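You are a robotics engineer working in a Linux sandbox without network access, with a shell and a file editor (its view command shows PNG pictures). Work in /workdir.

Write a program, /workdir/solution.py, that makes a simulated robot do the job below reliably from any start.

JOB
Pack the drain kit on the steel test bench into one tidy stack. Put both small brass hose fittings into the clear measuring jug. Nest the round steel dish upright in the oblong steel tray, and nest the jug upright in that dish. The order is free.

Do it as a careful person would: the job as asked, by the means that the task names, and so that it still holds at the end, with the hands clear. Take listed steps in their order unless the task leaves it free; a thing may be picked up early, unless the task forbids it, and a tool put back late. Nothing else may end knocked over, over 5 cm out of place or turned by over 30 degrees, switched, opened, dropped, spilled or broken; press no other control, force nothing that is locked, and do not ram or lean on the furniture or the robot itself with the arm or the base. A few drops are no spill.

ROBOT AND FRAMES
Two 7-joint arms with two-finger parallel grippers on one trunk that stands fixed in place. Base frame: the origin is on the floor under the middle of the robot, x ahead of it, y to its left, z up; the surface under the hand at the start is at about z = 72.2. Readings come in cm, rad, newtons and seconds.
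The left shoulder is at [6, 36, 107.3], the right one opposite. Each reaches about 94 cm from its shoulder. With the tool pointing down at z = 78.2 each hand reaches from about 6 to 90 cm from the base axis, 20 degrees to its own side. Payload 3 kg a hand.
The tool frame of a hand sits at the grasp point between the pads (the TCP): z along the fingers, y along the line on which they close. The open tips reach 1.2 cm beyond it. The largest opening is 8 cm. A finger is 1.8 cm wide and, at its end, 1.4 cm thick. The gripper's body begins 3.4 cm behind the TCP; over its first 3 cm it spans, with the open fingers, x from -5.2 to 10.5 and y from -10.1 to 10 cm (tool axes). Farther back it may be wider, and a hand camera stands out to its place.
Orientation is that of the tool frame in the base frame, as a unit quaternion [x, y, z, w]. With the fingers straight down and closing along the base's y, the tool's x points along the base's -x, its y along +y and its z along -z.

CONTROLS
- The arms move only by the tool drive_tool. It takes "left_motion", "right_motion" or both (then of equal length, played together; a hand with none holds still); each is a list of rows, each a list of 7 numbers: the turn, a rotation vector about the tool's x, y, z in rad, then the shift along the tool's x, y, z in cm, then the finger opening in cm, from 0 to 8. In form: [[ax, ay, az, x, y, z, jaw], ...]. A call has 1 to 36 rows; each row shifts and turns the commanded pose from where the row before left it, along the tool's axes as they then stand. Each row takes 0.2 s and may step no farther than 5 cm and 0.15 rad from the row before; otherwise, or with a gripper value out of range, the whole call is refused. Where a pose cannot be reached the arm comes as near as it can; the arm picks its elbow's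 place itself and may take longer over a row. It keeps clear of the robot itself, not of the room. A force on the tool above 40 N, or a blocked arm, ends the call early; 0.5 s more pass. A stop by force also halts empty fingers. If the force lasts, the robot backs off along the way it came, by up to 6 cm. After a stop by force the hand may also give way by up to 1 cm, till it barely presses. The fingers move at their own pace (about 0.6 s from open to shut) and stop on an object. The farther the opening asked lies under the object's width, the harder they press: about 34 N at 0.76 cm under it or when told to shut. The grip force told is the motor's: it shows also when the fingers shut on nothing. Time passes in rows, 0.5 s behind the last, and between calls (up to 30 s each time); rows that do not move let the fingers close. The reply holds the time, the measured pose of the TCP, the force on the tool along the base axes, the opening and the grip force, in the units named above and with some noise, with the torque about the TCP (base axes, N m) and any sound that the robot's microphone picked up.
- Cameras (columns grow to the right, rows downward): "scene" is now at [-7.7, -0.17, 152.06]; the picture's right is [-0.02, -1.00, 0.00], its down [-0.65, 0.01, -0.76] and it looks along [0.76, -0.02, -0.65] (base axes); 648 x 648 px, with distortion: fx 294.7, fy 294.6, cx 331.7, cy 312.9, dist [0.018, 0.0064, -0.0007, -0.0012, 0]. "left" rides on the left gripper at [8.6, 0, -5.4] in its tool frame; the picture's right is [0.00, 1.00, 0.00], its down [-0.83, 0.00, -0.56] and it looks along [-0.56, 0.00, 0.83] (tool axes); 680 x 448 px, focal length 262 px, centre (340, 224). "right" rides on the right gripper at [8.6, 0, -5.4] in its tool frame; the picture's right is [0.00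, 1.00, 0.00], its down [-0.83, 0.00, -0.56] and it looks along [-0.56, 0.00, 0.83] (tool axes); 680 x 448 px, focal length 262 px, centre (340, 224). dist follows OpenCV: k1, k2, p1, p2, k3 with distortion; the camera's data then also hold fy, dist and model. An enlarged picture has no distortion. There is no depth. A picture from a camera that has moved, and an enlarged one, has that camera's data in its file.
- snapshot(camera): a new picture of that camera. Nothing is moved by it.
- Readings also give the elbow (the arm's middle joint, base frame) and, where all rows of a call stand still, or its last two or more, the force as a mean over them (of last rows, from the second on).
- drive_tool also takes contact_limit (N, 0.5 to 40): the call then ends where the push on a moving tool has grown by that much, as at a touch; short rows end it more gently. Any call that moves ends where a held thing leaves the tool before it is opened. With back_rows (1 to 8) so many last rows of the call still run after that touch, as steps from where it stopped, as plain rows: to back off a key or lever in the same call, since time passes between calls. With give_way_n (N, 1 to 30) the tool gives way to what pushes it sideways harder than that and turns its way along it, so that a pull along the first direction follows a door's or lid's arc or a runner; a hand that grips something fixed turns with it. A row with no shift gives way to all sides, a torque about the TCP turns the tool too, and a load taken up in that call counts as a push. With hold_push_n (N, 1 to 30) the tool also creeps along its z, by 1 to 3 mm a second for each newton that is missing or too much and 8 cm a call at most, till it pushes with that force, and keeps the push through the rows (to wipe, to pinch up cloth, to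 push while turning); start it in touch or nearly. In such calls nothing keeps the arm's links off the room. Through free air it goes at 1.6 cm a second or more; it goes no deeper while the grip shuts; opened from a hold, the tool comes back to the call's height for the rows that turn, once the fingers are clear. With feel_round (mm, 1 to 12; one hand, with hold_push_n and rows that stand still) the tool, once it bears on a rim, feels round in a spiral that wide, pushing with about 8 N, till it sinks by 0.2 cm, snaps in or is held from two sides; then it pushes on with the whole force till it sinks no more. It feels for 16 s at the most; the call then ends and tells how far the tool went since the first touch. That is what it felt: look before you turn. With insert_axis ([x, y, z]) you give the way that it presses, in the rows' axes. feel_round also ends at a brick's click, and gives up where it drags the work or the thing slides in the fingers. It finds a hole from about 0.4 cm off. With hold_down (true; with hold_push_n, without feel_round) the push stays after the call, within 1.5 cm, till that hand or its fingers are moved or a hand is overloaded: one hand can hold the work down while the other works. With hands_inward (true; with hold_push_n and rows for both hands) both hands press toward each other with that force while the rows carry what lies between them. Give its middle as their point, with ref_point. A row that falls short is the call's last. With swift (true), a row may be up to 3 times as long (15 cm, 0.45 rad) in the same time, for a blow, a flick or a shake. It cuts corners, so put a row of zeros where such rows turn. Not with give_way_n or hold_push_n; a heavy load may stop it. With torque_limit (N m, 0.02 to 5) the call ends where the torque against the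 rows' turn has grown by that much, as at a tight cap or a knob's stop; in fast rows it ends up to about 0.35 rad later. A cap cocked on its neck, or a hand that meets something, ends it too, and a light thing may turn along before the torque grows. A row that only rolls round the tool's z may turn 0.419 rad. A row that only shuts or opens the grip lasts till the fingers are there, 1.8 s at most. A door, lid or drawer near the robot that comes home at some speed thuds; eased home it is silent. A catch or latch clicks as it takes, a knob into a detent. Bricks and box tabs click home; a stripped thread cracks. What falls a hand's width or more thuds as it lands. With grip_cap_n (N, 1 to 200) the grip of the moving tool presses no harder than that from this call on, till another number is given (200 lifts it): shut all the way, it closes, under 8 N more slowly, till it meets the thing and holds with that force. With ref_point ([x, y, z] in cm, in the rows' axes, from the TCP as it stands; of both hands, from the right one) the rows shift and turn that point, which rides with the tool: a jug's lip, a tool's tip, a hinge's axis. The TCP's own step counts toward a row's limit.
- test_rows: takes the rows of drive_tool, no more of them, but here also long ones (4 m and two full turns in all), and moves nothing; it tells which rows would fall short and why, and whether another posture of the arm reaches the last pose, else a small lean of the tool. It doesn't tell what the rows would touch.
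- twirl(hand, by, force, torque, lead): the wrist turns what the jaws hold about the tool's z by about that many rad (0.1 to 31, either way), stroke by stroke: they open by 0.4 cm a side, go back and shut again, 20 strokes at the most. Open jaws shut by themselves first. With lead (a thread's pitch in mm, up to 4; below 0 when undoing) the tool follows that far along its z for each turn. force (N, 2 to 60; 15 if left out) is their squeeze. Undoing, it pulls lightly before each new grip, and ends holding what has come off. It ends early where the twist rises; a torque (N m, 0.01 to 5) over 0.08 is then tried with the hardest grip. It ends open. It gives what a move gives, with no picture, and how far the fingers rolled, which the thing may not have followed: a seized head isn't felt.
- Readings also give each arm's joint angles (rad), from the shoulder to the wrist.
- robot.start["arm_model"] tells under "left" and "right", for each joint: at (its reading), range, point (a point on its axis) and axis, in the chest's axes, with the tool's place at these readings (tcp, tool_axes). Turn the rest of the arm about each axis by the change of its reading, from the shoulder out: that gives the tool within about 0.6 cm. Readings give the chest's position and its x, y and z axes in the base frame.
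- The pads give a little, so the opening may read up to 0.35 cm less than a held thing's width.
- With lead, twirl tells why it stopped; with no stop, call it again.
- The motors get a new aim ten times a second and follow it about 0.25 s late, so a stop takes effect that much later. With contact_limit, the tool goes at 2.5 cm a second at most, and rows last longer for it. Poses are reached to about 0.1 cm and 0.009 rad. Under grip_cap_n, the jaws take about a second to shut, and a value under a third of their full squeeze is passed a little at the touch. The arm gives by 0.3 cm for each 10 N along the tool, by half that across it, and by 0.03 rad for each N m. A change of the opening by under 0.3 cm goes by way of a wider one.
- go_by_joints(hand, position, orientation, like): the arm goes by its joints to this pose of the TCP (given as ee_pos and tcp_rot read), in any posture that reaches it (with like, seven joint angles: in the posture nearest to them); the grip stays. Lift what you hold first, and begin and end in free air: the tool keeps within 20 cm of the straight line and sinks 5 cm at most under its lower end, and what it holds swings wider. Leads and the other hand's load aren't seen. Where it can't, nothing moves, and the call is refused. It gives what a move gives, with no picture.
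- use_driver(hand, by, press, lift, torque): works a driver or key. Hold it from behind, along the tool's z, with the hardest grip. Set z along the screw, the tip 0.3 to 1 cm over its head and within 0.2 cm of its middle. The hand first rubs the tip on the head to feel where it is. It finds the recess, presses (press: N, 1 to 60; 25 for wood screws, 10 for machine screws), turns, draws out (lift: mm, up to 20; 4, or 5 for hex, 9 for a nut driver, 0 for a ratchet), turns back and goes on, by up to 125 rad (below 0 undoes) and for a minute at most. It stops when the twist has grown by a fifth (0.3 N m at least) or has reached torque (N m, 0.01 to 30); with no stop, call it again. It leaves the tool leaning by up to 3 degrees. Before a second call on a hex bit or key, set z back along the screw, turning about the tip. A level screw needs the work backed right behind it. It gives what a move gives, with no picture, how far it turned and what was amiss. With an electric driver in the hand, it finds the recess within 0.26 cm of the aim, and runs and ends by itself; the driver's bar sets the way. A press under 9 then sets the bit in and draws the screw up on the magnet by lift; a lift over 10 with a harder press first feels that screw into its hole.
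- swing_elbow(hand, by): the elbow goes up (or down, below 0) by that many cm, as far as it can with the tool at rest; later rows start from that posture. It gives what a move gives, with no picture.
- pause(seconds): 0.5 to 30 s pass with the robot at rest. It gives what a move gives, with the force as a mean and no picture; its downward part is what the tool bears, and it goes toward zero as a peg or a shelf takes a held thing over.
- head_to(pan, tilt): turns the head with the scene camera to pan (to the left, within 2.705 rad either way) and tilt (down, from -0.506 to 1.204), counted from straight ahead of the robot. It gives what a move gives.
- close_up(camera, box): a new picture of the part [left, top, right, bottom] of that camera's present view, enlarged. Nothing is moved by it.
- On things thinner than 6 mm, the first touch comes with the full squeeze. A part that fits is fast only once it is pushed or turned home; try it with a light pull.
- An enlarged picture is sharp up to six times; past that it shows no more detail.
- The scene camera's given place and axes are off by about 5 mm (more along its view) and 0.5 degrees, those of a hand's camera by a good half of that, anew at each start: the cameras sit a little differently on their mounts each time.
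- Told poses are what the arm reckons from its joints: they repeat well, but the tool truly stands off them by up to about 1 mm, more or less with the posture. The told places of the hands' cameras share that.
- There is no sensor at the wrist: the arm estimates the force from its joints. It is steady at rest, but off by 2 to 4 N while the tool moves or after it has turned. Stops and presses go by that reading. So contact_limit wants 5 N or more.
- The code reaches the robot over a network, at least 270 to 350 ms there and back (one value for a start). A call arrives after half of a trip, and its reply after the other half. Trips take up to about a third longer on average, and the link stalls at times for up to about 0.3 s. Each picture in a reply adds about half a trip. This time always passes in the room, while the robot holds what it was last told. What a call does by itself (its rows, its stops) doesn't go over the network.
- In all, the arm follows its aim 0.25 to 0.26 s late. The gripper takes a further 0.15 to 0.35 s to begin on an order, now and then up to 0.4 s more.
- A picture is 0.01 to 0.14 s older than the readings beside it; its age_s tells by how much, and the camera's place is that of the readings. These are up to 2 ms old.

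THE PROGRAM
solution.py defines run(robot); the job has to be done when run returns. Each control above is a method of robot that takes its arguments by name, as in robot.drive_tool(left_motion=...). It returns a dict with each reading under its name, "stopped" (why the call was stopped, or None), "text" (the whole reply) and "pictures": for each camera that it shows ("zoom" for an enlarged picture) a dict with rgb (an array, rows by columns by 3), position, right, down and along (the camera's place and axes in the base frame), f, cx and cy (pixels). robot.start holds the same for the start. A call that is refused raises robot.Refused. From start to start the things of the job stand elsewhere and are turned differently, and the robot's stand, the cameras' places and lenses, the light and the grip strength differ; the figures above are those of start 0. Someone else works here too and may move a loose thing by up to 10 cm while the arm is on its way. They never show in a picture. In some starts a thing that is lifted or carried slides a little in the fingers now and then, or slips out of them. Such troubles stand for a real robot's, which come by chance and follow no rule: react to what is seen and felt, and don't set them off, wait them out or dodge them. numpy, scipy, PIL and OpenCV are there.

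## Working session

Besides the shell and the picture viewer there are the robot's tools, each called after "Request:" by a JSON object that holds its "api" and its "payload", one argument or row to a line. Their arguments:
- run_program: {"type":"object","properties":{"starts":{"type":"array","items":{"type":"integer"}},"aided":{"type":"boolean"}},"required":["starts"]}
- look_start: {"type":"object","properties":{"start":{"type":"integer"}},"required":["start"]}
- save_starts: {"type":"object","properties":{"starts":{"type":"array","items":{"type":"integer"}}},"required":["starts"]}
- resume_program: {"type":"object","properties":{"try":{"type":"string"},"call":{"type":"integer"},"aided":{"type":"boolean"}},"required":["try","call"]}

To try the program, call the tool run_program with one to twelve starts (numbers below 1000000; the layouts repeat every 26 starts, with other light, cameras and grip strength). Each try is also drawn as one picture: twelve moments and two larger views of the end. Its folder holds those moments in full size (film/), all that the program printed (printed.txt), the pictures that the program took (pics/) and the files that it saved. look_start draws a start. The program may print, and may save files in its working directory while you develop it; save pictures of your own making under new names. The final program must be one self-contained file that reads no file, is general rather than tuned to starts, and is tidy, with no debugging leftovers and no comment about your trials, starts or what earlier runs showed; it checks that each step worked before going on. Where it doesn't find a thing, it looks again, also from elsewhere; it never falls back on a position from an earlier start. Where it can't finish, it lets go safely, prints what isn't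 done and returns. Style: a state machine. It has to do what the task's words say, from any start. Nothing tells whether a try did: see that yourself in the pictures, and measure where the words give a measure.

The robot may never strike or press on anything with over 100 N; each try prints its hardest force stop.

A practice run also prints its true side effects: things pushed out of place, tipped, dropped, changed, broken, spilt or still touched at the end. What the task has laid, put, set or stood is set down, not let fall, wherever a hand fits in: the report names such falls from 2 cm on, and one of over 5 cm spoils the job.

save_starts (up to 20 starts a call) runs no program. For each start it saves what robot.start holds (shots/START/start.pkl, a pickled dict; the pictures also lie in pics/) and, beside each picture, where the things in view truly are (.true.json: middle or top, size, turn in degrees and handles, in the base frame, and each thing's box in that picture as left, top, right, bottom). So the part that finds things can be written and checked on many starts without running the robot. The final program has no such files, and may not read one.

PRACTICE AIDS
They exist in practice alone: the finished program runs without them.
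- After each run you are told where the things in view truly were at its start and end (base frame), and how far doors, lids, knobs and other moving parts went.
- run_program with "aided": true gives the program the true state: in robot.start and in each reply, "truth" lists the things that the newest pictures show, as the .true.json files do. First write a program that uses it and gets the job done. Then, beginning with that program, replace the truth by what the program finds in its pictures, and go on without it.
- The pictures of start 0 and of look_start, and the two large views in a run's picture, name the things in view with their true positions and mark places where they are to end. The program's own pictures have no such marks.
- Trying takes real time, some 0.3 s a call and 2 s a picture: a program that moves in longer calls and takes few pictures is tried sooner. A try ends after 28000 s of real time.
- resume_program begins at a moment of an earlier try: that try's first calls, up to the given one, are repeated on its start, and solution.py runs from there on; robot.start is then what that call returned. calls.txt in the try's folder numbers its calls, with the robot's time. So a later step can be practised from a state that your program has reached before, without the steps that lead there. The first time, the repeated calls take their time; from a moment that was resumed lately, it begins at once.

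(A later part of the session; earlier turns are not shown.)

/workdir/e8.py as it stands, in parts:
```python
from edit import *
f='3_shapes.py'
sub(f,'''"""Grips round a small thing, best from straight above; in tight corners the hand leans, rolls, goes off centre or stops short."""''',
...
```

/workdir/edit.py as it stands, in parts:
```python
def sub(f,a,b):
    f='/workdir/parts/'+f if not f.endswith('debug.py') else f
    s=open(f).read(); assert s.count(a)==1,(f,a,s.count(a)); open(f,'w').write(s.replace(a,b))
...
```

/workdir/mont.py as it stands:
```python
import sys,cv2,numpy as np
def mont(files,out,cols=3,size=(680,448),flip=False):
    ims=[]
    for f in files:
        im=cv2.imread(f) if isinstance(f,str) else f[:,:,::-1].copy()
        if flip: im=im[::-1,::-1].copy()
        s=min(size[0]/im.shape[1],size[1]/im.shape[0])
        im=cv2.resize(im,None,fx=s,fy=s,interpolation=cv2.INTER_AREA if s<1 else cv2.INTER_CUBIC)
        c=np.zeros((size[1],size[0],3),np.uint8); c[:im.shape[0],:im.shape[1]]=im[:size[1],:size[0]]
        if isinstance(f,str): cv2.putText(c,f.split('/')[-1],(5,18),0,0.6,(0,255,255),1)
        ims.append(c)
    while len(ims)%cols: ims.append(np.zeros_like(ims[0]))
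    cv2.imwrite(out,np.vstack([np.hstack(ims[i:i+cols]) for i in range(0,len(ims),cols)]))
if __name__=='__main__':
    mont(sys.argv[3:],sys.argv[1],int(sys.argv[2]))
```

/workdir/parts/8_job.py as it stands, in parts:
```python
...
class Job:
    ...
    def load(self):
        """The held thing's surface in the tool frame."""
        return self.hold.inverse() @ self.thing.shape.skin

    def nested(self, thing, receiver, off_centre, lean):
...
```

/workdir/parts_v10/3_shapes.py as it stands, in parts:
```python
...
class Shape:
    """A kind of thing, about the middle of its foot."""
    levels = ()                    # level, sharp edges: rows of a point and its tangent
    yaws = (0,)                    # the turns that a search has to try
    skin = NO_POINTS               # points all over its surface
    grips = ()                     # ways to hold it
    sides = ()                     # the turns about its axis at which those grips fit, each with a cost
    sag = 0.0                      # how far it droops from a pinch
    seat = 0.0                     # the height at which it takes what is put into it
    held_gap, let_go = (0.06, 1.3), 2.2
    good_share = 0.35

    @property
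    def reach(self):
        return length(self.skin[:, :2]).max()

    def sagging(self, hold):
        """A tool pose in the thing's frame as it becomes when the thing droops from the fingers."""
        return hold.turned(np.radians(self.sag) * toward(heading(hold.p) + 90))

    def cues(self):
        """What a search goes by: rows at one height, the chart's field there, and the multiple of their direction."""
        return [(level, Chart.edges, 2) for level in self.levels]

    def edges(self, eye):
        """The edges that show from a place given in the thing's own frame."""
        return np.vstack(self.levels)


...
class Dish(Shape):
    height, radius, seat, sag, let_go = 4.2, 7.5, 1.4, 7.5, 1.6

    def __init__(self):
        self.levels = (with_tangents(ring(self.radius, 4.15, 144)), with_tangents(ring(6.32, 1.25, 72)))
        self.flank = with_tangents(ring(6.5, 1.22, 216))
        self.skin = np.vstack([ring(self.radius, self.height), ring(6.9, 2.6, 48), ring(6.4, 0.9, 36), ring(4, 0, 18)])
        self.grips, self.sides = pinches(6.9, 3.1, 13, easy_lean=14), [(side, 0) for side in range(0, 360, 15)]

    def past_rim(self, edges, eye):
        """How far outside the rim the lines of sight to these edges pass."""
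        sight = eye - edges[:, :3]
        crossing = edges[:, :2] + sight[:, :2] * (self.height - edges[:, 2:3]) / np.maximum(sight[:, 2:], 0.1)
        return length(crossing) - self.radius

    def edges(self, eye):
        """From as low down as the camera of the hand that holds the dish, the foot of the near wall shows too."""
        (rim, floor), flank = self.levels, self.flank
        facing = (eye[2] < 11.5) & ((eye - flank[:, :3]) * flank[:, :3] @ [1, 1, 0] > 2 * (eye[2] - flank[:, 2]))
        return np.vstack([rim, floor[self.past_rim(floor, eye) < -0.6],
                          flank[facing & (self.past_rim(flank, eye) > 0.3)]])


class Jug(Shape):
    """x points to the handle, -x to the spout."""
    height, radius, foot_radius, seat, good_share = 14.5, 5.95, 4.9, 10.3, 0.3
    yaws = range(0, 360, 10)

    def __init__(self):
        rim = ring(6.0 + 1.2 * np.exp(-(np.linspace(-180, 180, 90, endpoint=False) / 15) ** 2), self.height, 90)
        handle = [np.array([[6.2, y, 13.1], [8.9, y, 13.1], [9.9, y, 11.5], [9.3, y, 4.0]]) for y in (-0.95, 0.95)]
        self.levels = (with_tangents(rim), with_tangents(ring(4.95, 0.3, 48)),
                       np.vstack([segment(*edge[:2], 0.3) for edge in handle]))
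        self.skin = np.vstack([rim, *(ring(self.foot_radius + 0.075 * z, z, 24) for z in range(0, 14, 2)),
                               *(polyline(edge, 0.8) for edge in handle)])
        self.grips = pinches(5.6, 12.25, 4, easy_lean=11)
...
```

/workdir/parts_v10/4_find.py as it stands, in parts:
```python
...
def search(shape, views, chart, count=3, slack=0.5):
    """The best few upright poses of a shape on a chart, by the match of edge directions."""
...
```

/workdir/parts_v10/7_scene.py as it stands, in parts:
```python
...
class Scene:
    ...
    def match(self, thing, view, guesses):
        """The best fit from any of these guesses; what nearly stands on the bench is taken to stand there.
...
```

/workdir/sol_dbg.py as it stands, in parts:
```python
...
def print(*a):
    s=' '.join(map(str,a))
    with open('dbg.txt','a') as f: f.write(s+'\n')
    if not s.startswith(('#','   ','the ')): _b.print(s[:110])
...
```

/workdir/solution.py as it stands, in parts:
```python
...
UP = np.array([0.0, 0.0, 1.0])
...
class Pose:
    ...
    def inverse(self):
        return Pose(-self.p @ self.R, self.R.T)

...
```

View /workdir/runs/064_start11/film.png

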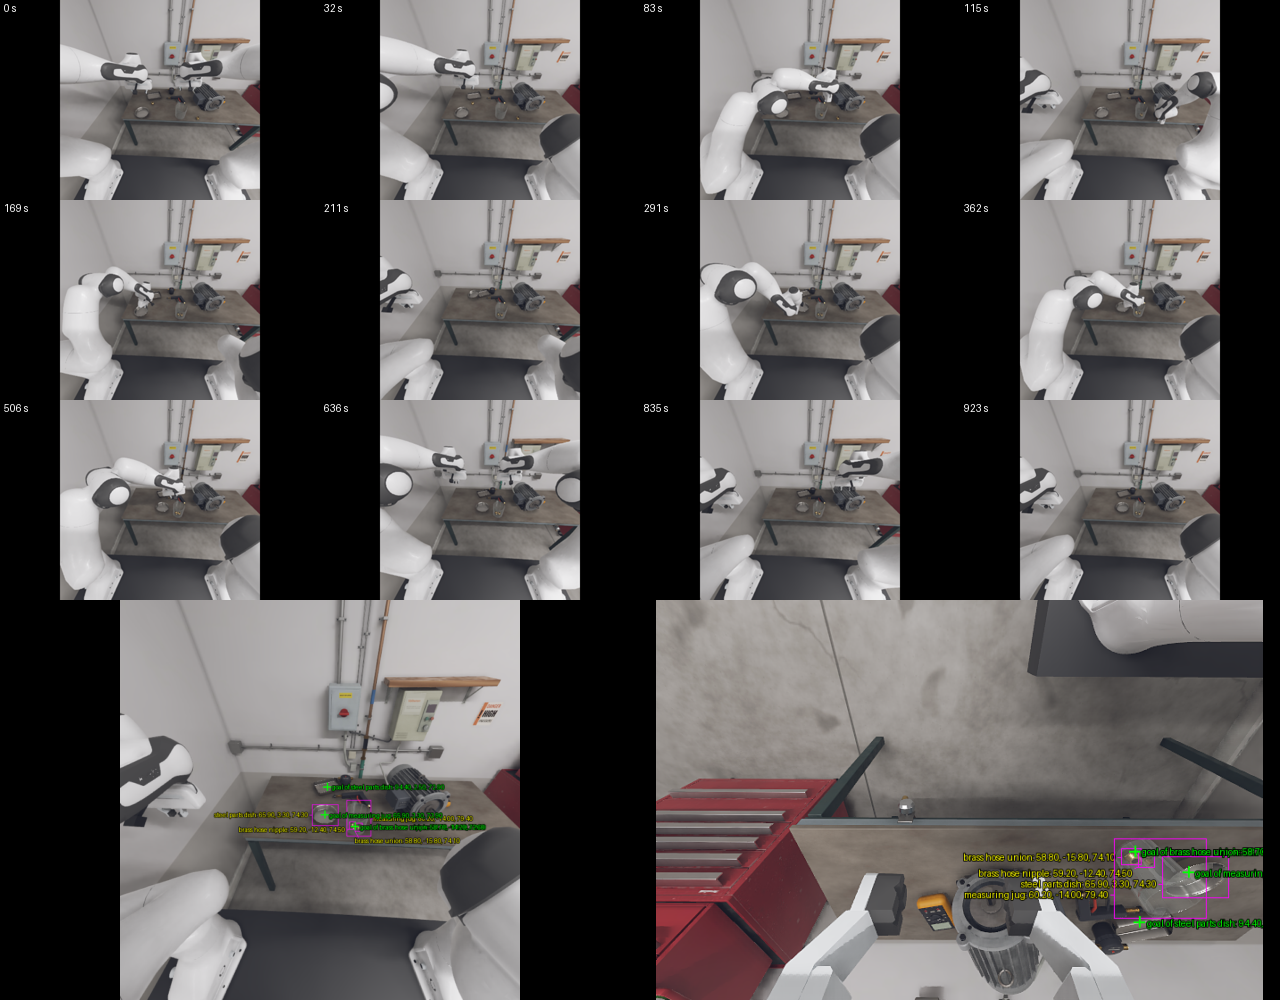

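```bash
cd /workdir && cat > t86.py <<'EOF'
import glob,re,numpy as np
R={'dish':[],'jug':[]}
for f in sorted(glob.glob('runs/0[3-6]*/dbg.txt')):
    L=open(f).read().split('\n'); plan=None; gap0=None
    for l in L:
        m=re.match(r'#\d+ t\d+ carry \w+ cost \S+ \[\s*(\S+)\s+(\S+)\s+([\d.]+)',l)
        if m: plan=float(m[3]); continue
        if re.match(r'the \w+ hand takes',l): dest=l.split()[-1]; plan=None
        m=re.search(r'in hand (dish|jug) sh \S+ seen \S+ \[\s*(\S+)\s+(\S+)\s+([\d.]+)\s*\].* err \[\s*(\S+)\s+(\S+)\s+([-\d.]+)\s*\] truetilt (\d+) gap (\S+)',l)
        if m and plan is None: gap0=float(m[9])
        if m and plan is not None and dest!='side':
            z=float(m[4])-float(m[7]); t=np.radians(float(m[8]))
            if m[1]=='dish': low=min(z-4*np.sin(t), z+0.9-6.4*np.sin(t))-75.64
            else: low=z-4.9*np.sin(t)-78.7
            R[m[1]].append((round(low,1),int(m[8]),gap0,float(m[9]),f.split('/')[1]))
for k,v in R.items():
    a=np.array([x[0] for x in v]); print(k,len(v),'clearance pct',np.percentile(a,[0,2,5,10,50,90]).round(1)); print('  ',sorted(v)[:10])
EOF
python t86.py; grep -h "MOVED steel drip tray" runs/0[3-6]*/dbg.txt | wc -l; grep "MOVED steel drip tray" runs/0[3-6]*/dbg.txt | cut -c6-130 | tail -20
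```

```text
dish 104 clearance pct [-0.7 -0.2  1.2  1.7  2.   2.2]
   [(np.float64(-0.7), 10, 1.21, 0.35, '064_start11'), (np.float64(-0.6), 10, 1.21, 0.38, '064_start11'), (np.float64(-0.3), 9, 0.27, 0.24, '035_start47'), (np.float64(0.6), 2, 0.27, 0.25, '039_start75'), (np.float64(0.8), 4, 0.41, 0.36, '034_start37'), (np.float64(1.2), 2, 0.59, 0.26, '040_start61'), (np.float64(1.2), 3, 0.25, 0.25, '050_start105'), (np.float64(1.3), 2, 0.45, 0.38, '040_start58'), (np.float64(1.5), 4, 0.43, 0.32, '050_start63'), (np.float64(1.6), 2, 0.25, 0.25, '035_start29')]
2
064_start11/dbg.txt:   #69 MOVED steel drip tray [88.3, 15.8, 73.9] -> [92.5, 9.8, 73.9] tilt 0
064_start11/dbg.txt:   #70 MOVED steel drip tray [92.5, 9.8, 73.9] -> [93.6, 4.0, 73.9] tilt 0Traceback (most recent call last):
  File "/workdir/t86.py", line 17, in <module>
    a=np.array([x[0] for x in v]); print(k,len(v),'clearance pct',np.percentile(a,[0,2,5,10,50,90]).round(1)); print('  ',sorted(v)[:10])
                                                                  ~~~~~~~~~~~~~^^^^^^^^^^^^^^^^^^^^
    return _quantile_unchecked(
        a, q, axis, out, overwrite_input, method, keepdims, weights)
    return _ureduce(a,
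                    func=_quantile_ureduce_func,
    ...<5 lines>...
                    overwrite_input=overwrite_input,
                    method=method)
    r = func(a, **kwargs)
    result = _quantile(arr,
                       quantiles=q,
    ...<2 lines>...
                       out=out,
                       weights=wgt)
    slices_having_nans = np.isnan(arr[-1, ...])
                                  ~~~^^^^^^^^^
IndexError: index -1 is out of bounds for axis 0 with size 0
```

```bash
cd /workdir && sed -i 's/truetilt (\\d+) gap (\\S+)/truetilt (\\d+).*gap (\\S+)/; s/round(low,1)/float(round(low,1))/' t86.py && python t86.py; grep -n "load" parts/8_job.py
```

```text
dish 104 clearance pct [-0.7 -0.2  1.2  1.7  2.   2.2]
   [(-0.7, 10, 1.21, 0.35, '064_start11'), (-0.6, 10, 1.21, 0.38, '064_start11'), (-0.3, 9, 0.27, 0.24, '035_start47'), (0.6, 2, 0.27, 0.25, '039_start75'), (0.8, 4, 0.41, 0.36, '034_start37'), (1.2, 2, 0.59, 0.26, '040_start61'), (1.2, 3, 0.25, 0.25, '050_start105'), (1.3, 2, 0.45, 0.38, '040_start58'), (1.5, 4, 0.43, 0.32, '050_start63'), (1.6, 2, 0.25, 0.25, '035_start29')]
jug 106 clearance pct [0.1 0.9 1.2 1.5 1.9 2.3]
   [(0.1, 4, 0.45, 0.45, '050_start63'), (0.4, 7, 0.44, 0.44, '034_start39'), (0.9, 2, 0.44, 0.44, '040_start67'), (0.9, 3, 0.31, 0.25, '040_start65'), (1.0, 2, 0.46, 0.28, '043_start109'), (1.1, 4, 0.44, 0.44, '031_start29'), (1.3, 2, 0.43, 0.31, '050_start112'), (1.3, 5, 0.41, 0.38, '050_start65'), (1.4, 4, 0.47, 0.37, '031_start35'), (1.5, 0, 0.42, 0.42, '034_start44')]
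62:    def load(self):
139:                  for cost, way in room.slides(Grip(arm.pose, jaw, 0), self.load) if len(way) > 2 and len(way) % 2]
145:            plan = regrip and room.cheapest(arm, [Grip(end, jaw, cost + 2 * regrip.cost)], self.load, bound)
419:        way = room.route(arm, self.plan.tool, self.plan.angles, pace=1.8, load=self.load, upright=upright)
```

```bash
cd /workdir && python - <<'EOF'
from edit import *
sub('3_shapes.py','''    sag = 0.0                      # how far it droops from a pinch
''','''    sag = 0.0                      # by how many degrees it droops from a pinch
    sinks = 0.0                    # how much lower it may come to hang while it is carried
''')
sub('3_shapes.py','''    height, radius, seat, sag, let_go = 4.2, 7.5, 1.4, 7.5, 1.6
''','''    height, radius, seat = 4.2, 7.5, 1.4
    sag, sinks, let_go = 7.5, 2.0, 1.6
''')
sub('3_shapes.py','''    height, radius, foot_radius, seat, good_share = 14.5, 5.95, 4.9, 10.3, 0.3
    yaws = range(0, 360, 10)
''','''    height, radius, foot_radius, seat = 14.5, 5.95, 4.9, 10.3
    yaws, good_share, sinks = range(0, 360, 10), 0.3, 0.8
''')
sub('8_job.py','''        """The held thing's surface in the tool frame."""
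        return self.hold.inverse() @ self.thing.shape.skin
''','''        """The held thing's surface in the tool frame, as low as it may come to hang."""
        return self.hold.inverse() @ (self.thing.shape.skin - self.thing.shape.sinks * UP)
''')
EOF
./build.sh final && awk 'length>120' solution.py | wc -l && cp solution.py final_065.py && cp -r parts parts_v11 && diff final_063.py solution.py
```

```text
1866 solution.py
0
320c320,321
<     sag = 0.0                      # how far it droops from a pinch
---
>     sag = 0.0                      # by how many degrees it droops from a pinch
>     sinks = 0.0                    # how much lower it may come to hang while it is carried
404c405,406
<     height, radius, seat, sag, let_go = 4.2, 7.5, 1.4, 7.5, 1.6
---
>     height, radius, seat = 4.2, 7.5, 1.4
>     sag, sinks, let_go = 7.5, 2.0, 1.6
428,429c430,431
<     height, radius, foot_radius, seat, good_share = 14.5, 5.95, 4.9, 10.3, 0.3
<     yaws = range(0, 360, 10)
---
>     height, radius, foot_radius, seat = 14.5, 5.95, 4.9, 10.3
>     yaws, good_share, sinks = range(0, 360, 10), 0.3, 0.8
1350c1352
<     EASY_COST, EASY_REACH = 8.0, 72.0
---
>     EASY_COST, EASY_REACH, BRINK = 8.0, 72.0, 7.0
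1398a1401,1404
>     def aslant(self):
>         return self.arm.pose.tilt < 176
> 
>     @property
1400,1401c1406,1407
<         """The held thing's surface in the tool frame."""
<         return self.hold.inverse() @ self.thing.shape.skin
---
>         """The held thing's surface in the tool frame, as low as it may come to hang."""
>         return self.hold.inverse() @ (self.thing.shape.skin - self.thing.shape.sinks * UP)
1726c1732,1733
<         return self.slide_out if self.has_fitting and arm.pose.tilt < 176 and self.thing is not self.slid else self.lift
---
>         awkward = self.aslant or self.scene.room().inward(arm.pose.p) < self.BRINK
>         return self.slide_out if self.has_fitting and awkward and self.thing is not self.slid else self.lift
1729c1736,1739
<         """Held aslant, a fitting would tumble far if it fell: it first goes to where it can be taken from above."""
---
>         """Held aslant or by the bench's edge, a fitting could tumble far if it fell: it first goes to a better place.
> 
>         A hand that leans sets it down there, to take it anew from above.
>         """
1733c1743,1744
<         self.plan, self.receiver = plan, None
---
>         if self.aslant:
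>             self.plan, self.receiver = plan, None
1737c1748
<         return self.set_down
---
>         return self.lift if self.receiver else self.set_down
```

Request:
{"api": "run_program", "payload": {
  "starts": [152,153,154,155,156,157,158,159,160,161,162,163]
}}

```text
start 152: the program ran to its end; ended at 248 s after 111 calls; force stops 0; side effects: none; picture: runs/065_start152/film.png
truly, at the start (base frame, cm): brass hose nipple middle [69.1, -29.1, 73.9], turned -67.0 degrees; jug top [64.3, -1.8, 72.6], turned 96.0 degrees; brass hose union middle [62.5, 26.5, 73.7], turned 178.0 degrees; steel parts dish middle [82.0, 37.9, 74.3], turned -46.0 degrees; drip tray top [80.0, 19.7, 72.6], turned -90.0 degrees; measuring jug middle [64.1, -0.4, 79.4], turned 96.0 degrees; parts dish top [82.0, 37.9, 73.6], turned -46.0 degrees
truly, at the end (base frame, cm): brass hose nipple middle [80.6, 21.3, 78.0], turned 84.0 degrees; jug top [80.2, 19.5, 76.3], turned 82.0 degrees; brass hose union middle [80.2, 17.4, 77.8], turned 89.0 degrees; steel parts dish middle [80.0, 19.6, 76.6], turned -54.0 degrees; drip tray top [80.0, 19.6, 72.6], turned -90.0 degrees; measuring jug middle [80.3, 20.9, 83.1], turned 82.0 degrees; parts dish top [80.0, 19.6, 75.9], turned -54.0 degrees
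truly, parts that move: motor shaft turns from 0 (shut) to 360 (open) degrees: 0 at the start, 0 to 0 on the way, 0 at the end
the left hand takes the fitting to the jug
the right hand takes the fitting to the jug
the left hand takes the dish to the tray
the left hand takes the jug to the dish
The drain kit is packed.

start 153: the program ran to its end; ended at 449 s after 190 calls; force stops 0; side effects: none; picture: runs/065_start153/film.png
truly, at the start (base frame, cm): brass hose nipple middle [45.2, -49.4, 73.9], turned -143.0 degrees; jug top [46.4, -15.3, 72.6], turned 106.0 degrees; brass hose union middle [47.9, 7.1, 73.7], turned 108.0 degrees; steel parts dish middle [54.3, 38.2, 74.3], turned 49.0 degrees; drip tray top [71.4, 14.7, 72.6], turned -123.0 degrees; measuring jug middle [46.0, -13.9, 79.4], turned 106.0 degrees; parts dish top [54.3, 38.2, 73.6], turned 49.0 degrees; drive isolator middle [88.6, -1.1, 120.9], turned to 0.0 degrees (shut 0.0, open 90.0); black spray gun middle [65.3, -17.3, 73.8], turned -80.0 degrees; black filter housing middle [82.0, -11.9, 76.6], turned -90.0 degrees; motor shaft middle [47.8, -49.4, 83.5], turned to 0.0 degrees (shut 0.0, open 360.0)
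truly, at the end (base frame, cm): brass hose nipple middle [74.1, 15.0, 78.0], turned 65.0 degrees; jug top [71.5, 14.5, 76.3], turned 50.0 degrees; brass hose union middle [69.7, 13.8, 77.8], turned 22.0 degrees; steel parts dish middle [71.5, 14.6, 76.6], turned -130.0 degrees; drip tray top [71.4, 14.7, 72.6], turned -123.0 degrees; measuring jug middle [72.3, 15.6, 83.2], turned 50.0 degrees; parts dish top [71.5, 14.6, 75.9], turned -130.0 degrees; motor shaft middle [47.8, -49.4, 83.5], turned to 0.0 degrees (shut 0.0, open 360.0)
truly, parts that move: drive isolator turns from 0 (shut) to 90 (open) degrees: 0 at the start, 0 to 0 on the way, 0 at the end; motor shaft turns from 0 (shut) to 360 (open) degrees: 0 at the start, 0 to 0 on the way, 0 at the end
the left hand takes the fitting to the jug
the right hand takes the fitting to the jug
grasp: the fingers did not close on the fitting
the right hand takes the fitting to the jug
the right hand takes the fitting to the jug
grasp: the right arm stopped: stopped in row 13 (right hand): the arm was blocked; the commanded pose is now the measured one
the right hand takes the fitting to the jug
slide_out: the right arm stopped: stopped in row 9 (right hand): the arm was blocked; the commanded pose is now the measured one
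the left hand takes the dish to the tray
the left hand takes the jug to the dish
The drain kit is packed.

start 154: the program ran to its end; ended at 388 s after 174 calls; force stops 0; side effects: none; picture: runs/065_start154/film.png
truly, at the start (base frame, cm): brass hose nipple middle [59.3, -50.8, 73.9], turned -23.0 degrees; jug top [61.0, -29.4, 72.6], turned 95.0 degrees; brass hose union middle [72.8, 4.3, 73.7], turned 88.0 degrees; steel parts dish middle [76.4, 37.4, 74.3], turned -79.0 degrees; drip tray top [90.4, 5.1, 72.6], turned -107.0 degrees; measuring jug middle [60.9, -27.9, 79.4], turned 95.0 degrees; parts dish top [76.4, 37.4, 73.6], turned -79.0 degrees; motor shaft middle [67.8, -54.4, 83.5], turned to 0.0 degrees (shut 0.0, open 360.0)
truly, at the end (base frame, cm): brass hose nipple middle [91.3, 7.3, 77.8], turned -4.0 degrees; jug top [91.7, 4.9, 76.3], turned 120.0 degrees; brass hose union middle [91.2, 3.1, 77.7], turned 4.0 degrees; steel parts dish middle [90.5, 5.2, 76.6], turned -95.0 degrees; drip tray top [90.4, 5.2, 72.6], turned -107.0 degrees; measuring jug middle [91.0, 6.1, 83.1], turned 120.0 degrees; parts dish top [90.5, 5.2, 75.9], turned -95.0 degrees
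truly, parts that move: motor shaft turns from 0 (shut) to 360 (open) degrees: 0 at the start, 0 to 0 on the way, 0 at the end; drive isolator turns from 0 (shut) to 90 (open) degrees: 0 at the start, 0 to 0 on the way, 0 at the end
the right hand takes the fitting to the jug
the right hand takes the fitting to the jug
the right hand takes the fitting to the jug
the left hand takes the dish to the tray
the left hand takes the jug to the dish
lift: the jug cannot be put there as it is held
recover: the jug cannot be put there as it is held
the left hand takes the jug to the dish
The drain kit is packed.

start 155: the program ran to its end; ended at 245 s after 108 calls; force stops 0; side effects: none; picture: runs/065_start155/film.png
truly, at the start (base frame, cm): brass hose nipple middle [65.1, -23.0, 73.9], turned 117.0 degrees; jug top [56.4, -2.4, 72.6], turned -100.0 degrees; brass hose union middle [56.2, 20.4, 73.7], turned -154.0 degrees; steel parts dish middle [81.3, 39.7, 74.3], turned 37.0 degrees; drip tray top [82.1, 15.5, 72.6], turned 82.0 degrees; measuring jug middle [56.2, -3.9, 79.4], turned -100.0 degrees; parts dish top [81.3, 39.7, 73.6], turned 37.0 degrees; black spray gun middle [80.3, -10.3, 73.8], turned -80.0 degrees; drive isolator middle [103.6, -1.1, 120.9], turned to 0.0 degrees (shut 0.0, open 90.0); motor shaft middle [62.8, -49.4, 83.5], turned to 0.0 degrees (shut 0.0, open 360.0)
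truly, at the end (base frame, cm): brass hose nipple middle [83.9, 17.3, 78.0], turned -71.0 degrees; jug top [82.1, 15.2, 76.3], turned -129.0 degrees; brass hose union middle [81.5, 13.3, 77.8], turned -169.0 degrees; steel parts dish middle [82.1, 15.5, 76.6], turned 9.0 degrees; drip tray top [82.1, 15.5, 72.6], turned 82.0 degrees; measuring jug middle [81.3, 14.0, 83.2], turned -129.0 degrees; parts dish top [82.1, 15.5, 75.9], turned 9.0 degrees
truly, parts that move: drive isolator turns from 0 (shut) to 90 (open) degrees: 0 at the start, 0 to 0 on the way, 0 at the end; motor shaft turns from 0 (shut) to 360 (open) degrees: 0 at the start, 0 to 0 on the way, 0 at the end
the left hand takes the fitting to the jug
the right hand takes the fitting to the jug
the left hand takes the dish to the tray
the left hand takes the jug to the dish
The drain kit is packed.

start 156: the program ran to its end; ended at 566 s after 250 calls; force stops 0; side effects: none; picture: runs/065_start156/film.png
truly, at the start (base frame, cm): brass hose nipple middle [58.5, -46.9, 73.9], turned -159.0 degrees; jug top [57.0, -8.8, 72.6], turned -86.0 degrees; brass hose union middle [60.6, 14.2, 73.7], turned 102.0 degrees; steel parts dish middle [80.8, 35.2, 74.3], turned 6.0 degrees; drip tray top [83.9, 17.3, 72.6], turned 89.0 degrees; measuring jug middle [57.1, -10.3, 79.4], turned -86.0 degrees; parts dish top [80.8, 35.2, 73.6], turned 6.0 degrees; motor shaft middle [62.8, -59.4, 83.5], turned to 0.0 degrees (shut 0.0, open 360.0)
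truly, at the end (base frame, cm): brass hose nipple middle [82.1, 16.6, 78.1], turned 142.0 degrees; jug top [83.8, 17.1, 76.3], turned -141.0 degrees; brass hose union middle [85.7, 15.5, 78.0], turned 136.0 degrees; steel parts dish middle [84.0, 17.3, 76.6], turned 5.0 degrees; drip tray top [83.9, 17.3, 72.6], turned 89.0 degrees; measuring jug middle [82.7, 16.2, 83.2], turned -141.0 degrees; parts dish top [84.0, 17.3, 75.9], turned 5.0 degrees
truly, parts that move: motor shaft turns from 0 (shut) to 360 (open) degrees: 0 at the start, 0 to 0 on the way, 0 at the end; drive isolator turns from 0 (shut) to 90 (open) degrees: 0 at the start, 0 to 0 on the way, 0 at the end
the right hand takes the fitting to the jug
lift: the fitting is not in the fingers
recover: the right arm stopped: stopped in row 1 (right hand): the held thing left the tool; the commanded pose is now the measured one
the left hand takes the fitting to the jug
carry: the left arm stopped: stopped in row 7 (left hand): the held thing left the tool; the commanded pose is now the measured one
the left hand takes the fitting to the jug
the left hand takes the fitting to the jug
the right hand takes the fitting to the jug
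the right hand takes the fitting to the jug
the left hand takes the dish to the tray
carry: the left arm stopped: stopped in row 10 (left hand): the held thing left the tool; the commanded pose is now the measured one
the left hand takes the dish to the tray
the left hand takes the jug to the dish
The drain kit is packed.

start 157: the program ran to its end; ended at 359 s after 157 calls; force stops 0; side effects: none; picture: runs/065_start157/film.png
truly, at the start (base frame, cm): brass hose nipple middle [69.0, -39.7, 73.9], turned -22.0 degrees; jug top [67.0, -25.5, 72.6], turned -90.0 degrees; brass hose union middle [64.9, -5.2, 73.7], turned 141.0 degrees; steel parts dish middle [82.3, 13.0, 74.3], turned 83.0 degrees; drip tray top [80.0, -8.5, 72.6], turned -90.0 degrees; measuring jug middle [67.0, -27.0, 79.4], turned -90.0 degrees; parts dish top [82.3, 13.0, 73.6], turned 83.0 degrees
truly, at the end (base frame, cm): brass hose nipple middle [80.3, -5.6, 78.0], turned 69.0 degrees; jug top [80.2, -8.5, 76.3], turned 135.0 degrees; brass hose union middle [80.4, -10.4, 77.8], turned -84.0 degrees; steel parts dish middle [80.1, -8.6, 76.6], turned -173.0 degrees; drip tray top [80.0, -8.5, 72.6], turned -90.0 degrees; measuring jug middle [79.2, -7.4, 83.1], turned 135.0 degrees; parts dish top [80.1, -8.6, 75.9], turned -173.0 degrees
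truly, parts that move: motor shaft turns from 0 (shut) to 360 (open) degrees: 0 at the start, 0 to 0 on the way, 0 at the end; drive isolator turns from 0 (shut) to 90 (open) degrees: 0 at the start, 0 to 0 on the way, 0 at the end
the right hand takes the fitting to the jug
the right hand takes the jug to the side
the right hand takes the fitting to the jug
the right hand takes the fitting to the jug
the left hand takes the dish to the tray
the right hand takes the jug to the dish
The drain kit is packed.

start 158: the program ran to its end; ended at 325 s after 141 calls; force stops 0; side effects: none; picture: runs/065_start158/film.png
truly, at the start (base frame, cm): brass hose nipple middle [66.0, -37.1, 73.9], turned -134.0 degrees; jug top [67.2, -7.2, 72.6], turned 177.0 degrees; brass hose union middle [62.7, 14.7, 73.7], turned 87.0 degrees; steel parts dish middle [66.9, 31.7, 74.3], turned -16.0 degrees; drip tray top [91.5, 21.9, 72.6], turned 175.0 degrees; measuring jug middle [65.7, -7.1, 79.4], turned 177.0 degrees; parts dish top [66.9, 31.7, 73.6], turned -16.0 degrees; motor shaft middle [67.8, -39.4, 83.5], turned to 0.0 degrees (shut 0.0, open 360.0)
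truly, at the end (base frame, cm): brass hose nipple middle [93.4, 21.4, 78.2], turned -41.0 degrees; jug top [91.8, 22.3, 76.3], turned -140.0 degrees; brass hose union middle [90.1, 23.1, 77.8], turned -140.0 degrees; steel parts dish middle [91.6, 22.0, 76.6], turned 160.0 degrees; drip tray top [91.6, 21.9, 72.6], turned 175.0 degrees; measuring jug middle [90.6, 21.4, 83.1], turned -140.0 degrees; parts dish top [91.6, 22.0, 75.9], turned 160.0 degrees
truly, parts that move: motor shaft turns from 0 (shut) to 360 (open) degrees: 0 at the start, 0 to 0 on the way, 0 at the end; drive isolator turns from 0 (shut) to 90 (open) degrees: 0 at the start, 0 to 0 on the way, 0 at the end
the left hand takes the fitting to the jug
the right hand takes the fitting to the jug
the right hand takes the fitting to the jug
the left hand takes the dish to the tray
the left hand takes the jug to the dish
The drain kit is packed.

start 159: the program ran to its end; ended at 338 s after 158 calls; force stops 0; side effects: none; picture: runs/065_start159/film.png
truly, at the start (base frame, cm): brass hose nipple middle [42.2, -37.0, 73.9], turned 112.0 degrees; jug top [33.7, -11.1, 72.6], turned -120.0 degrees; brass hose union middle [33.8, 7.3, 73.7], turned -125.0 degrees; steel parts dish middle [36.9, 34.5, 74.3], turned 110.0 degrees; drip tray top [58.7, 34.8, 72.6], turned 85.0 degrees; measuring jug middle [33.0, -12.4, 79.4], turned -120.0 degrees; parts dish top [36.9, 34.5, 73.6], turned 110.0 degrees; steel drip tray middle [58.7, 34.8, 73.9], turned 85.0 degrees
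truly, at the end (base frame, cm): brass hose nipple middle [57.8, 33.3, 78.1], turned -117.0 degrees; jug top [58.7, 35.0, 76.3], turned 48.0 degrees; brass hose union middle [59.7, 36.7, 77.8], turned 1.0 degrees; steel parts dish middle [58.7, 34.8, 76.6], turned 78.0 degrees; drip tray top [58.7, 34.8, 72.6], turned 85.0 degrees; measuring jug middle [59.7, 36.0, 83.2], turned 48.0 degrees; parts dish top [58.7, 34.8, 75.9], turned 78.0 degrees; motor shaft middle [37.8, -59.4, 83.5], turned to 0.0 degrees (shut 0.0, open 360.0)
truly, parts that move: motor shaft turns from 0 (shut) to 360 (open) degrees: 0 at the start, 0 to 0 on the way, 0 at the end
the left hand takes the fitting to the jug
the left hand takes the jug to the side
the left hand takes the fitting to the jug
the left hand takes the fitting to the jug
the left hand takes the dish to the tray
the left hand takes the jug to the dish
The drain kit is packed.

start 160: the program ran to its end; ended at 604 s after 253 calls; force stops 0; side effects: none; picture: runs/065_start160/film.png
truly, at the start (base frame, cm): brass hose nipple middle [71.0, -39.3, 73.9], turned -87.0 degrees; jug top [62.3, -27.2, 72.6], turned 86.0 degrees; brass hose union middle [62.0, -4.8, 73.7], turned -90.0 degrees; steel parts dish middle [86.8, 26.9, 74.3], turned -5.0 degrees; drip tray top [90.4, 3.3, 72.6], turned 51.0 degrees; measuring jug middle [62.4, -25.8, 79.4], turned 86.0 degrees; parts dish top [86.8, 26.9, 73.6], turned -5.0 degrees; motor shaft middle [67.8, -54.4, 83.5], turned to 0.0 degrees (shut 0.0, open 360.0)
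truly, at the end (base frame, cm): brass hose nipple middle [93.3, 3.3, 77.6], turned 16.0 degrees; jug top [90.4, 3.2, 76.3], turned -64.0 degrees; brass hose union middle [89.5, 4.2, 78.0], turned -153.0 degrees; steel parts dish middle [90.5, 3.2, 76.6], turned -17.0 degrees; drip tray top [90.4, 3.3, 72.6], turned 51.0 degrees; measuring jug middle [91.7, 1.3, 83.0], turned -64.0 degrees; parts dish top [90.5, 3.3, 75.9], turned -17.0 degrees
truly, parts that move: motor shaft turns from 0 (shut) to 360 (open) degrees: 0 at the start, 0 to 0 on the way, 0 at the end; drive isolator turns from 0 (shut) to 90 (open) degrees: 0 at the start, 0 to 0 on the way, 0 at the end
the right hand takes the fitting to the jug
carry: the right arm stopped: stopped in row 17 (right hand): the held thing left the tool; the commanded pose is now the measured one
the right hand takes the fitting to the jug
carry: the right arm stopped: stopped in row 20 (right hand): the held thing left the tool; the commanded pose is now the measured one
the right hand takes the fitting to the jug
the right hand takes the jug to the side
the right hand takes the fitting to the jug
the right hand takes the fitting to the jug
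the left hand takes the dish to the tray
the left hand takes the jug to the dish
choose: no hand can get at the vessel that comes next
choose: no hand can get at the vessel that comes next
The drain kit is packed.

start 161: the program ran to its end; ended at 567 s after 239 calls; force stops 0; side effects: drip tray was pushed out of place; picture: runs/065_start161/film.png
truly, at the start (base frame, cm): brass hose nipple middle [57.5, -26.4, 73.9], turned 133.0 degrees; jug top [57.0, -4.3, 72.6], turned -90.0 degrees; brass hose union middle [50.6, 14.9, 73.7], turned 129.0 degrees; steel parts dish middle [81.3, 39.2, 74.3], turned -55.0 degrees; drip tray top [65.5, 14.0, 72.6], turned 73.0 degrees; measuring jug middle [57.0, -5.8, 79.4], turned -90.0 degrees; parts dish top [81.3, 39.2, 73.6], turned -55.0 degrees; motor shaft middle [57.8, -39.4, 83.5], turned to 0.0 degrees (shut 0.0, open 360.0)
truly, at the end (base frame, cm): brass hose nipple middle [73.7, 8.6, 77.7], turned -35.0 degrees; jug top [71.1, 9.9, 76.3], turned -132.0 degrees; brass hose union middle [69.1, 8.9, 77.7], turned -33.0 degrees; steel parts dish middle [70.8, 9.8, 76.6], turned -48.0 degrees; drip tray top [70.7, 9.7, 72.6], turned 98.0 degrees; measuring jug middle [70.2, 8.8, 83.1], turned -132.0 degrees; parts dish top [70.8, 9.8, 75.9], turned -48.0 degrees
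truly, parts that move: motor shaft turns from 0 (shut) to 360 (open) degrees: 0 at the start, 0 to 0 on the way, 0 at the end; drive isolator turns from 0 (shut) to 90 (open) degrees: 0 at the start, 0 to 0 on the way, 0 at the end
the right hand takes the fitting to the jug
the right hand takes the jug to the side
the left hand takes the fitting to the jug
grasp: the fingers did not close on the fitting
the right hand takes the fitting to the jug
slide_out: the fitting is not in the fingers
the left hand takes the fitting to the jug
the left hand takes the dish to the tray
carry: the left arm stopped: stopped in row 18 (left hand): the held thing left the tool; the commanded pose is now the measured one
the left hand takes the dish to the tray
the left hand takes the jug to the dish
The drain kit is packed.

start 162: the program ran to its end; ended at 482 s after 221 calls; force stops 0; side effects: none; picture: runs/065_start162/film.png
truly, at the start (base frame, cm): brass hose nipple middle [67.3, -35.3, 73.9], turned 43.0 degrees; jug top [51.9, -10.6, 72.6], turned -90.0 degrees; brass hose union middle [52.4, 15.0, 73.7], turned 179.0 degrees; steel parts dish middle [57.7, 31.2, 74.3], turned -59.0 degrees; drip tray top [81.6, 16.3, 72.6], turned 46.0 degrees; measuring jug middle [51.9, -12.1, 79.4], turned -90.0 degrees; parts dish top [57.7, 31.2, 73.6], turned -59.0 degrees; drive isolator middle [98.6, -11.1, 120.9], turned to 0.0 degrees (shut 0.0, open 90.0); steel drip tray middle [81.6, 16.3, 73.9], turned 46.0 degrees; black spray gun middle [75.3, -14.7, 73.8], turned -80.0 degrees
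truly, at the end (base frame, cm): brass hose nipple middle [82.2, 18.7, 77.8], turned 12.0 degrees; jug top [81.9, 16.2, 76.3], turned -66.0 degrees; brass hose union middle [80.1, 13.8, 77.9], turned -5.0 degrees; steel parts dish middle [81.7, 16.2, 76.6], turned 57.0 degrees; drip tray top [81.6, 16.3, 72.6], turned 46.0 degrees; measuring jug middle [82.4, 14.8, 83.1], turned -66.0 degrees; parts dish top [81.7, 16.2, 75.9], turned 57.0 degrees
truly, parts that move: drive isolator turns from 0 (shut) to 90 (open) degrees: 0 at the start, 0 to 0 on the way, 0 at the end; motor shaft turns from 0 (shut) to 360 (open) degrees: 0 at the start, 0 to 0 on the way, 0 at the end
the right hand takes the fitting to the jug
the right hand takes the jug to the side
the right hand takes the fitting to the jug
the right hand takes the fitting to the jug
carry: the right arm stopped: stopped in row 10 (right hand): the held thing left the tool; the commanded pose is now the measured one
the right hand takes the fitting to the jug
carry: the right arm stopped: stopped in row 1 (right hand): the held thing left the tool; the commanded pose is now the measured one
the right hand takes the fitting to the jug
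the left hand takes the dish to the tray
the left hand takes the jug to the dish
The drain kit is packed.

start 163: the program ran to its end; ended at 281 s after 132 calls; force stops 0; side effects: none; picture: runs/065_start163/film.png
truly, at the start (base frame, cm): brass hose nipple middle [56.3, -24.6, 73.9], turned 149.0 degrees; jug top [58.5, -12.7, 72.6], turned 88.0 degrees; brass hose union middle [59.6, 5.0, 73.7], turned 29.0 degrees; steel parts dish middle [75.2, 33.2, 74.3], turned -30.0 degrees; drip tray top [78.4, 5.0, 72.6], turned 103.0 degrees; measuring jug middle [58.6, -11.3, 79.4], turned 88.0 degrees; parts dish top [75.2, 33.2, 73.6], turned -30.0 degrees; motor shaft middle [62.8, -54.4, 83.5], turned to 0.0 degrees (shut 0.0, open 360.0)
truly, at the end (base frame, cm): brass hose nipple middle [77.4, 7.0, 77.9], turned -167.0 degrees; jug top [78.5, 4.7, 76.3], turned 92.0 degrees; brass hose union middle [79.8, 3.1, 77.8], turned 76.0 degrees; steel parts dish middle [78.5, 5.0, 76.6], turned 24.0 degrees; drip tray top [78.4, 5.0, 72.6], turned 103.0 degrees; measuring jug middle [78.5, 6.1, 83.1], turned 92.0 degrees; parts dish top [78.5, 5.0, 75.9], turned 24.0 degrees
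truly, parts that move: motor shaft turns from 0 (shut) to 360 (open) degrees: 0 at the start, 0 to 0 on the way, 0 at the end; drive isolator turns from 0 (shut) to 90 (open) degrees: 0 at the start, 0 to 0 on the way, 0 at the end
the left hand takes the fitting to the jug
the right hand takes the fitting to the jug
the right hand takes the fitting to the jug
the left hand takes the dish to the tray
the left hand takes the jug to the dish
The drain kit is packed.
```

```bash
cd /workdir; awk '{printf "%s:%d:%s ", $1,$2,substr($4,1,2)}' runs/065_start161/calls.txt; echo; python - <<'EOF'
import glob,json,numpy as np
np.set_printoptions(precision=1,suppress=True,linewidth=200)
F=sorted(glob.glob('runs/065_start161/pics/*.json'),key=lambda f:int(f.split('/')[-1].split('_')[0]))
for f in F:
    j=json.load(open(f))
    if 'position' in j and ('zoom' not in f or int(f.split('/')[-1].split('_')[0])>165): print(f.split('/')[-1][:-5],np.array(j['position']),end=' | ')
EOF
```

```text
1:3:go 2:6:go 3:8:go 4:12:go 5:12:sn 6:12:sn 7:14:cl 8:16:cl 9:17:cl 10:29:go 11:29:te 12:37:dr 13:39:dr 14:39:sn 15:39:cl 16:48:dr 17:49:sn 18:49:cl 19:54:dr 20:55:dr 21:57:te 22:59:dr 23:60:dr 24:61:te 25:69:dr 26:72:dr 27:72:cl 28:76:dr 29:77:dr 30:80:dr 31:81:sn 32:97:te 33:99:dr 34:100:cl 35:105:dr 36:105:cl 37:110:dr 38:111:dr 39:113:dr 40:113:cl 41:115:te 42:122:dr 43:122:cl 44:125:dr 45:126:dr 46:128:dr 47:130:dr 48:131:dr 49:133:dr 50:135:dr 51:136:dr 52:138:dr 53:139:dr 54:141:dr 55:143:dr 56:146:dr 57:146:cl 58:154:te 59:158:dr 60:159:sw 61:162:dr 62:163:sw 63:165:dr 64:166:sw 65:168:dr 66:170:sw 67:171:dr 68:172:sw 69:173:te 70:175:dr 71:177:sw 72:182:dr 73:184:dr 74:185:sn 75:185:cl 76:194:dr 77:194:sn 78:199:dr 79:201:dr 80:202:dr 81:205:dr 82:206:te 83:212:dr 84:213:sw 85:214:dr 86:216:sw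 87:219:go 88:223:go 89:223:sn 90:223:sn 91:226:cl 92:228:cl 93:230:cl 94:250:go 95:251:te 96:258:dr 97:264:dr 98:264:sn 99:265:cl 100:271:dr 101:271:sn 102:272:cl 103:276:dr 104:278:dr 105:280:te 106:287:dr 107:288:dr 108:290:dr 109:291:dr 110:292:te 111:298:dr 112:299:sw 113:301:dr 114:303:sw 115:304:dr 116:305:sw 117:308:go 118:311:go 119:311:sn 120:312:sn 121:314:cl 122:316:cl 123:318:cl 124:324:go 125:324:te 126:329:dr 127:331:dr 128:331:sn 129:332:cl 130:338:dr 131:338:sn 132:339:cl 133:343:dr 134:345:dr 135:346:te 136:348:dr 137:350:dr 138:351:te 139:358:dr 140:358:cl 141:362:dr 142:364:dr 143:367:dr 144:367:sn 145:369:te 146:374:dr 147:375:dr 148:376:cl 149:382:dr 150:382:cl 151:387:dr 152:388:dr 153:390:dr 154:390:cl 155:392:te 156:397:dr 157:397:cl 158:398:cl 159:399:te 160:401:dr 161:402:cl 162:403:cl 163:403:te 164:408:dr 165:410:sw 166:414:dr 167:416:sw 168:417:cl 169:418:cl 170:418:te 171:423:dr 172:424:dr 173:425:dr 174:427:dr 175:427:te 176:433:dr 177:435:go 178:439:go 179:439:sn 180:440:sn 181:441:cl 182:443:cl 183:444:cl 184:445:cl 185:446:cl 186:452:go 187:453:te 188:456:dr 189:458:dr 190:458:cl 191:466:dr 192:466:cl 193:471:dr 194:473:dr 195:475:dr 196:475:cl 197:477:te 198:482:dr 199:483:cl 200:484:cl 201:491:dr 202:491:sn 203:494:dr 204:495:dr 205:497:dr 206:499:dr 207:500:cl 208:506:te 209:511:dr 210:512:cl 211:512:sn 212:520:dr 213:520:cl 214:524:dr 215:526:dr 216:528:dr 217:528:cl 218:529:te 219:534:dr 220:534:cl 221:535:cl 222:539:dr 223:541:dr 224:542:dr 225:544:dr 226:546:dr 227:547:dr 228:549:dr 229:551:dr 230:552:dr 231:553:dr 232:556:dr 233:557:cl 234:558:cl 235:559:te 236:563:dr 237:564:sw 238:565:dr 239:567:sw 
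000_left [ 33.3  29.9 120.3] | 000_scene [ -8.3   0.  151.1] | 000_right [ 45.5 -18.8 121.1] | 007_left [ 41.4  30.8 115.6] | 008_right [ 41.4 -17.1 115.6] | 019_right [58.  10.7 93.5] | 023_right [59.3 16.2 83.9] | 041_right [ 53.4 -13.9 103.7] | 095_left [ 41.3 -15.4  85.8] | 099_left [ 47.1 -17.4  78.2] | 113_left [ 49.4  41.9 115.7] | 114_right [ 49.5  -4.1 115.6] | 124_right [ 52.3 -21.8  89.3] | 127_right [ 55.4 -23.1  87.6] | 147_left [ 39.5  15.9 115.7] | 148_right [ 39.6 -32.  115.6] | 158_left [ 44.5 -17.4  93.4] | 161_left [ 44.4 -17.1  83.9] | 171_zoom [63.   3.  95.8] | 175_left [ 63.2   2.2 103.7] | 180_zoom [70.2 47.8 94.3] | 182_zoom [72.2 47.8 84.8] | 187_zoom [73.5 47.7 84.5] | 190_zoom [55.1 20.7 87.5] | 191_zoom [55.1 20.8 87.5] | 194_zoom [54.5 19.5 87.4] | 195_zoom [54.5 19.5 87.4] | 202_zoom [73.8 22.6 86.3] | 203_zoom [73.8 22.6 86.3] | 214_left [ 41.4  31.  115.6] | 215_right [ 41.4 -16.9 115.6] | 216_zoom [ 41.4 -16.9 115.6] | 217_zoom [ 41.4 -16.9 115.6] | 218_zoom [ 41.4  31.  115.6] | 219_zoom [ 41.4  31.  115.6] | 220_zoom [ 41.4 -16.9 115.6] | 225_zoom [66.9 17.3 98.4] | 228_zoom [64.  16.4 90.7] | 232_zoom [63.  16.7 90.2] | 235_zoom [58.6  6.8 98. ] | 236_zoom [58.6  6.8 98. ] | 239_left [58.5  7.2 84.6] | 244_zoom [54.8  9.4 95.9] | 247_zoom [ 61.8   6.5 103.8] | 248_left [ 61.8   6.5 103.8] | 251_zoom [61.9  6.1 94.2] | 255_zoom [61.6  6.  93.8] | 258_zoom [60.7  7.6 99. ] | 259_zoom [60.7  7.6 99. ] | 272_zoom [ 60.    8.4 107.4] | 273_zoom [ 60.    8.4 107.4] | 
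```

View /workdir/runs/065_start161/film.png

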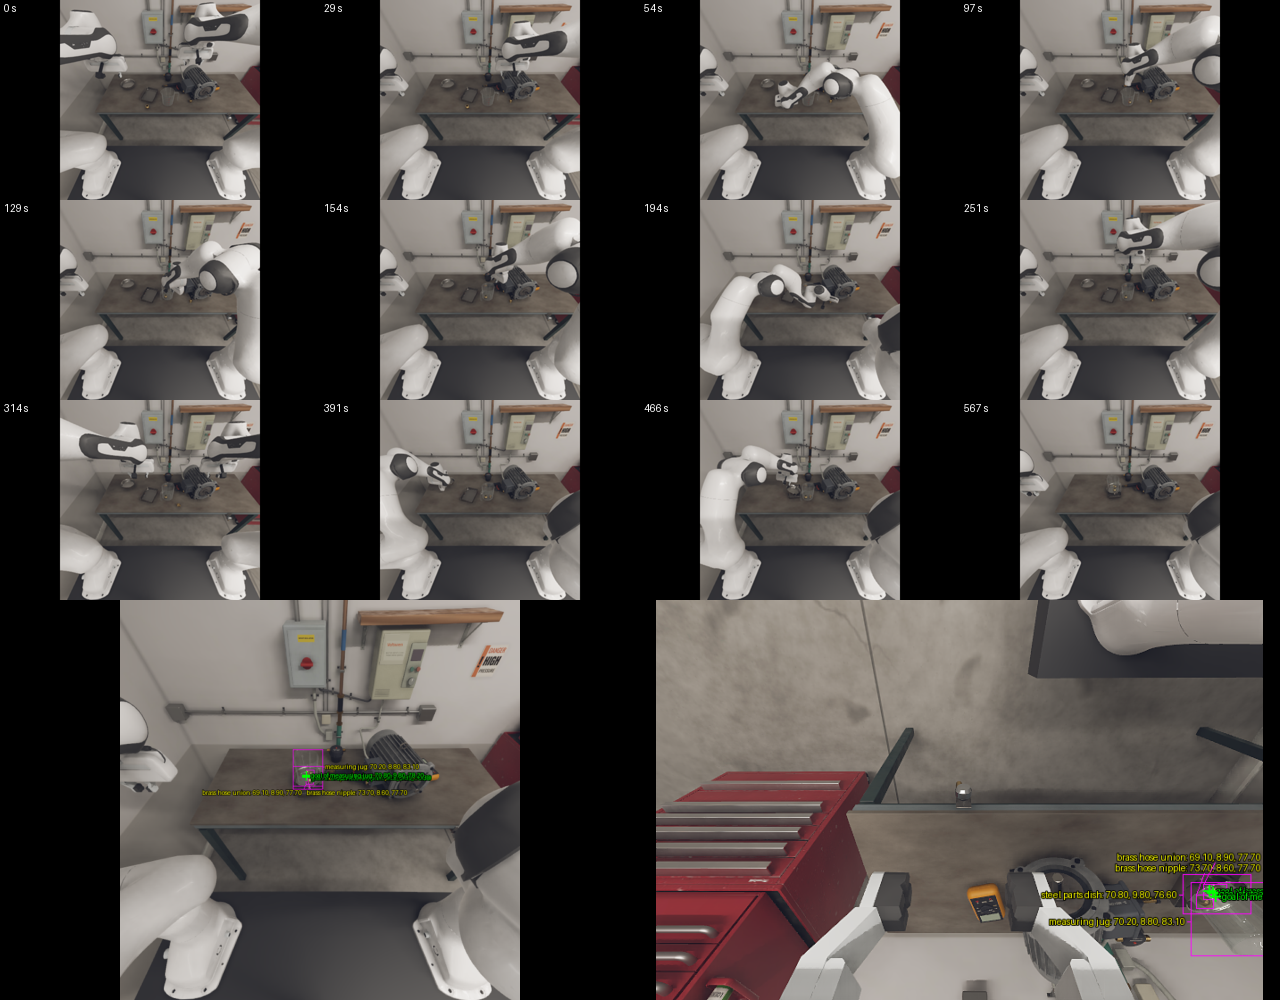

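```bash
cd /workdir && python -c "
from mont import mont
P='runs/065_start161/pics/'
mont([P+f for f in('147_left.png','187_zoom.png','190_zoom.png','191_zoom.png','194_zoom.png','195_zoom.png','202_zoom.png','203_zoom.png','214_left.png')],'v/a.png',3,size=(520,360),flip=True)
"
```

```text
(no output)
```

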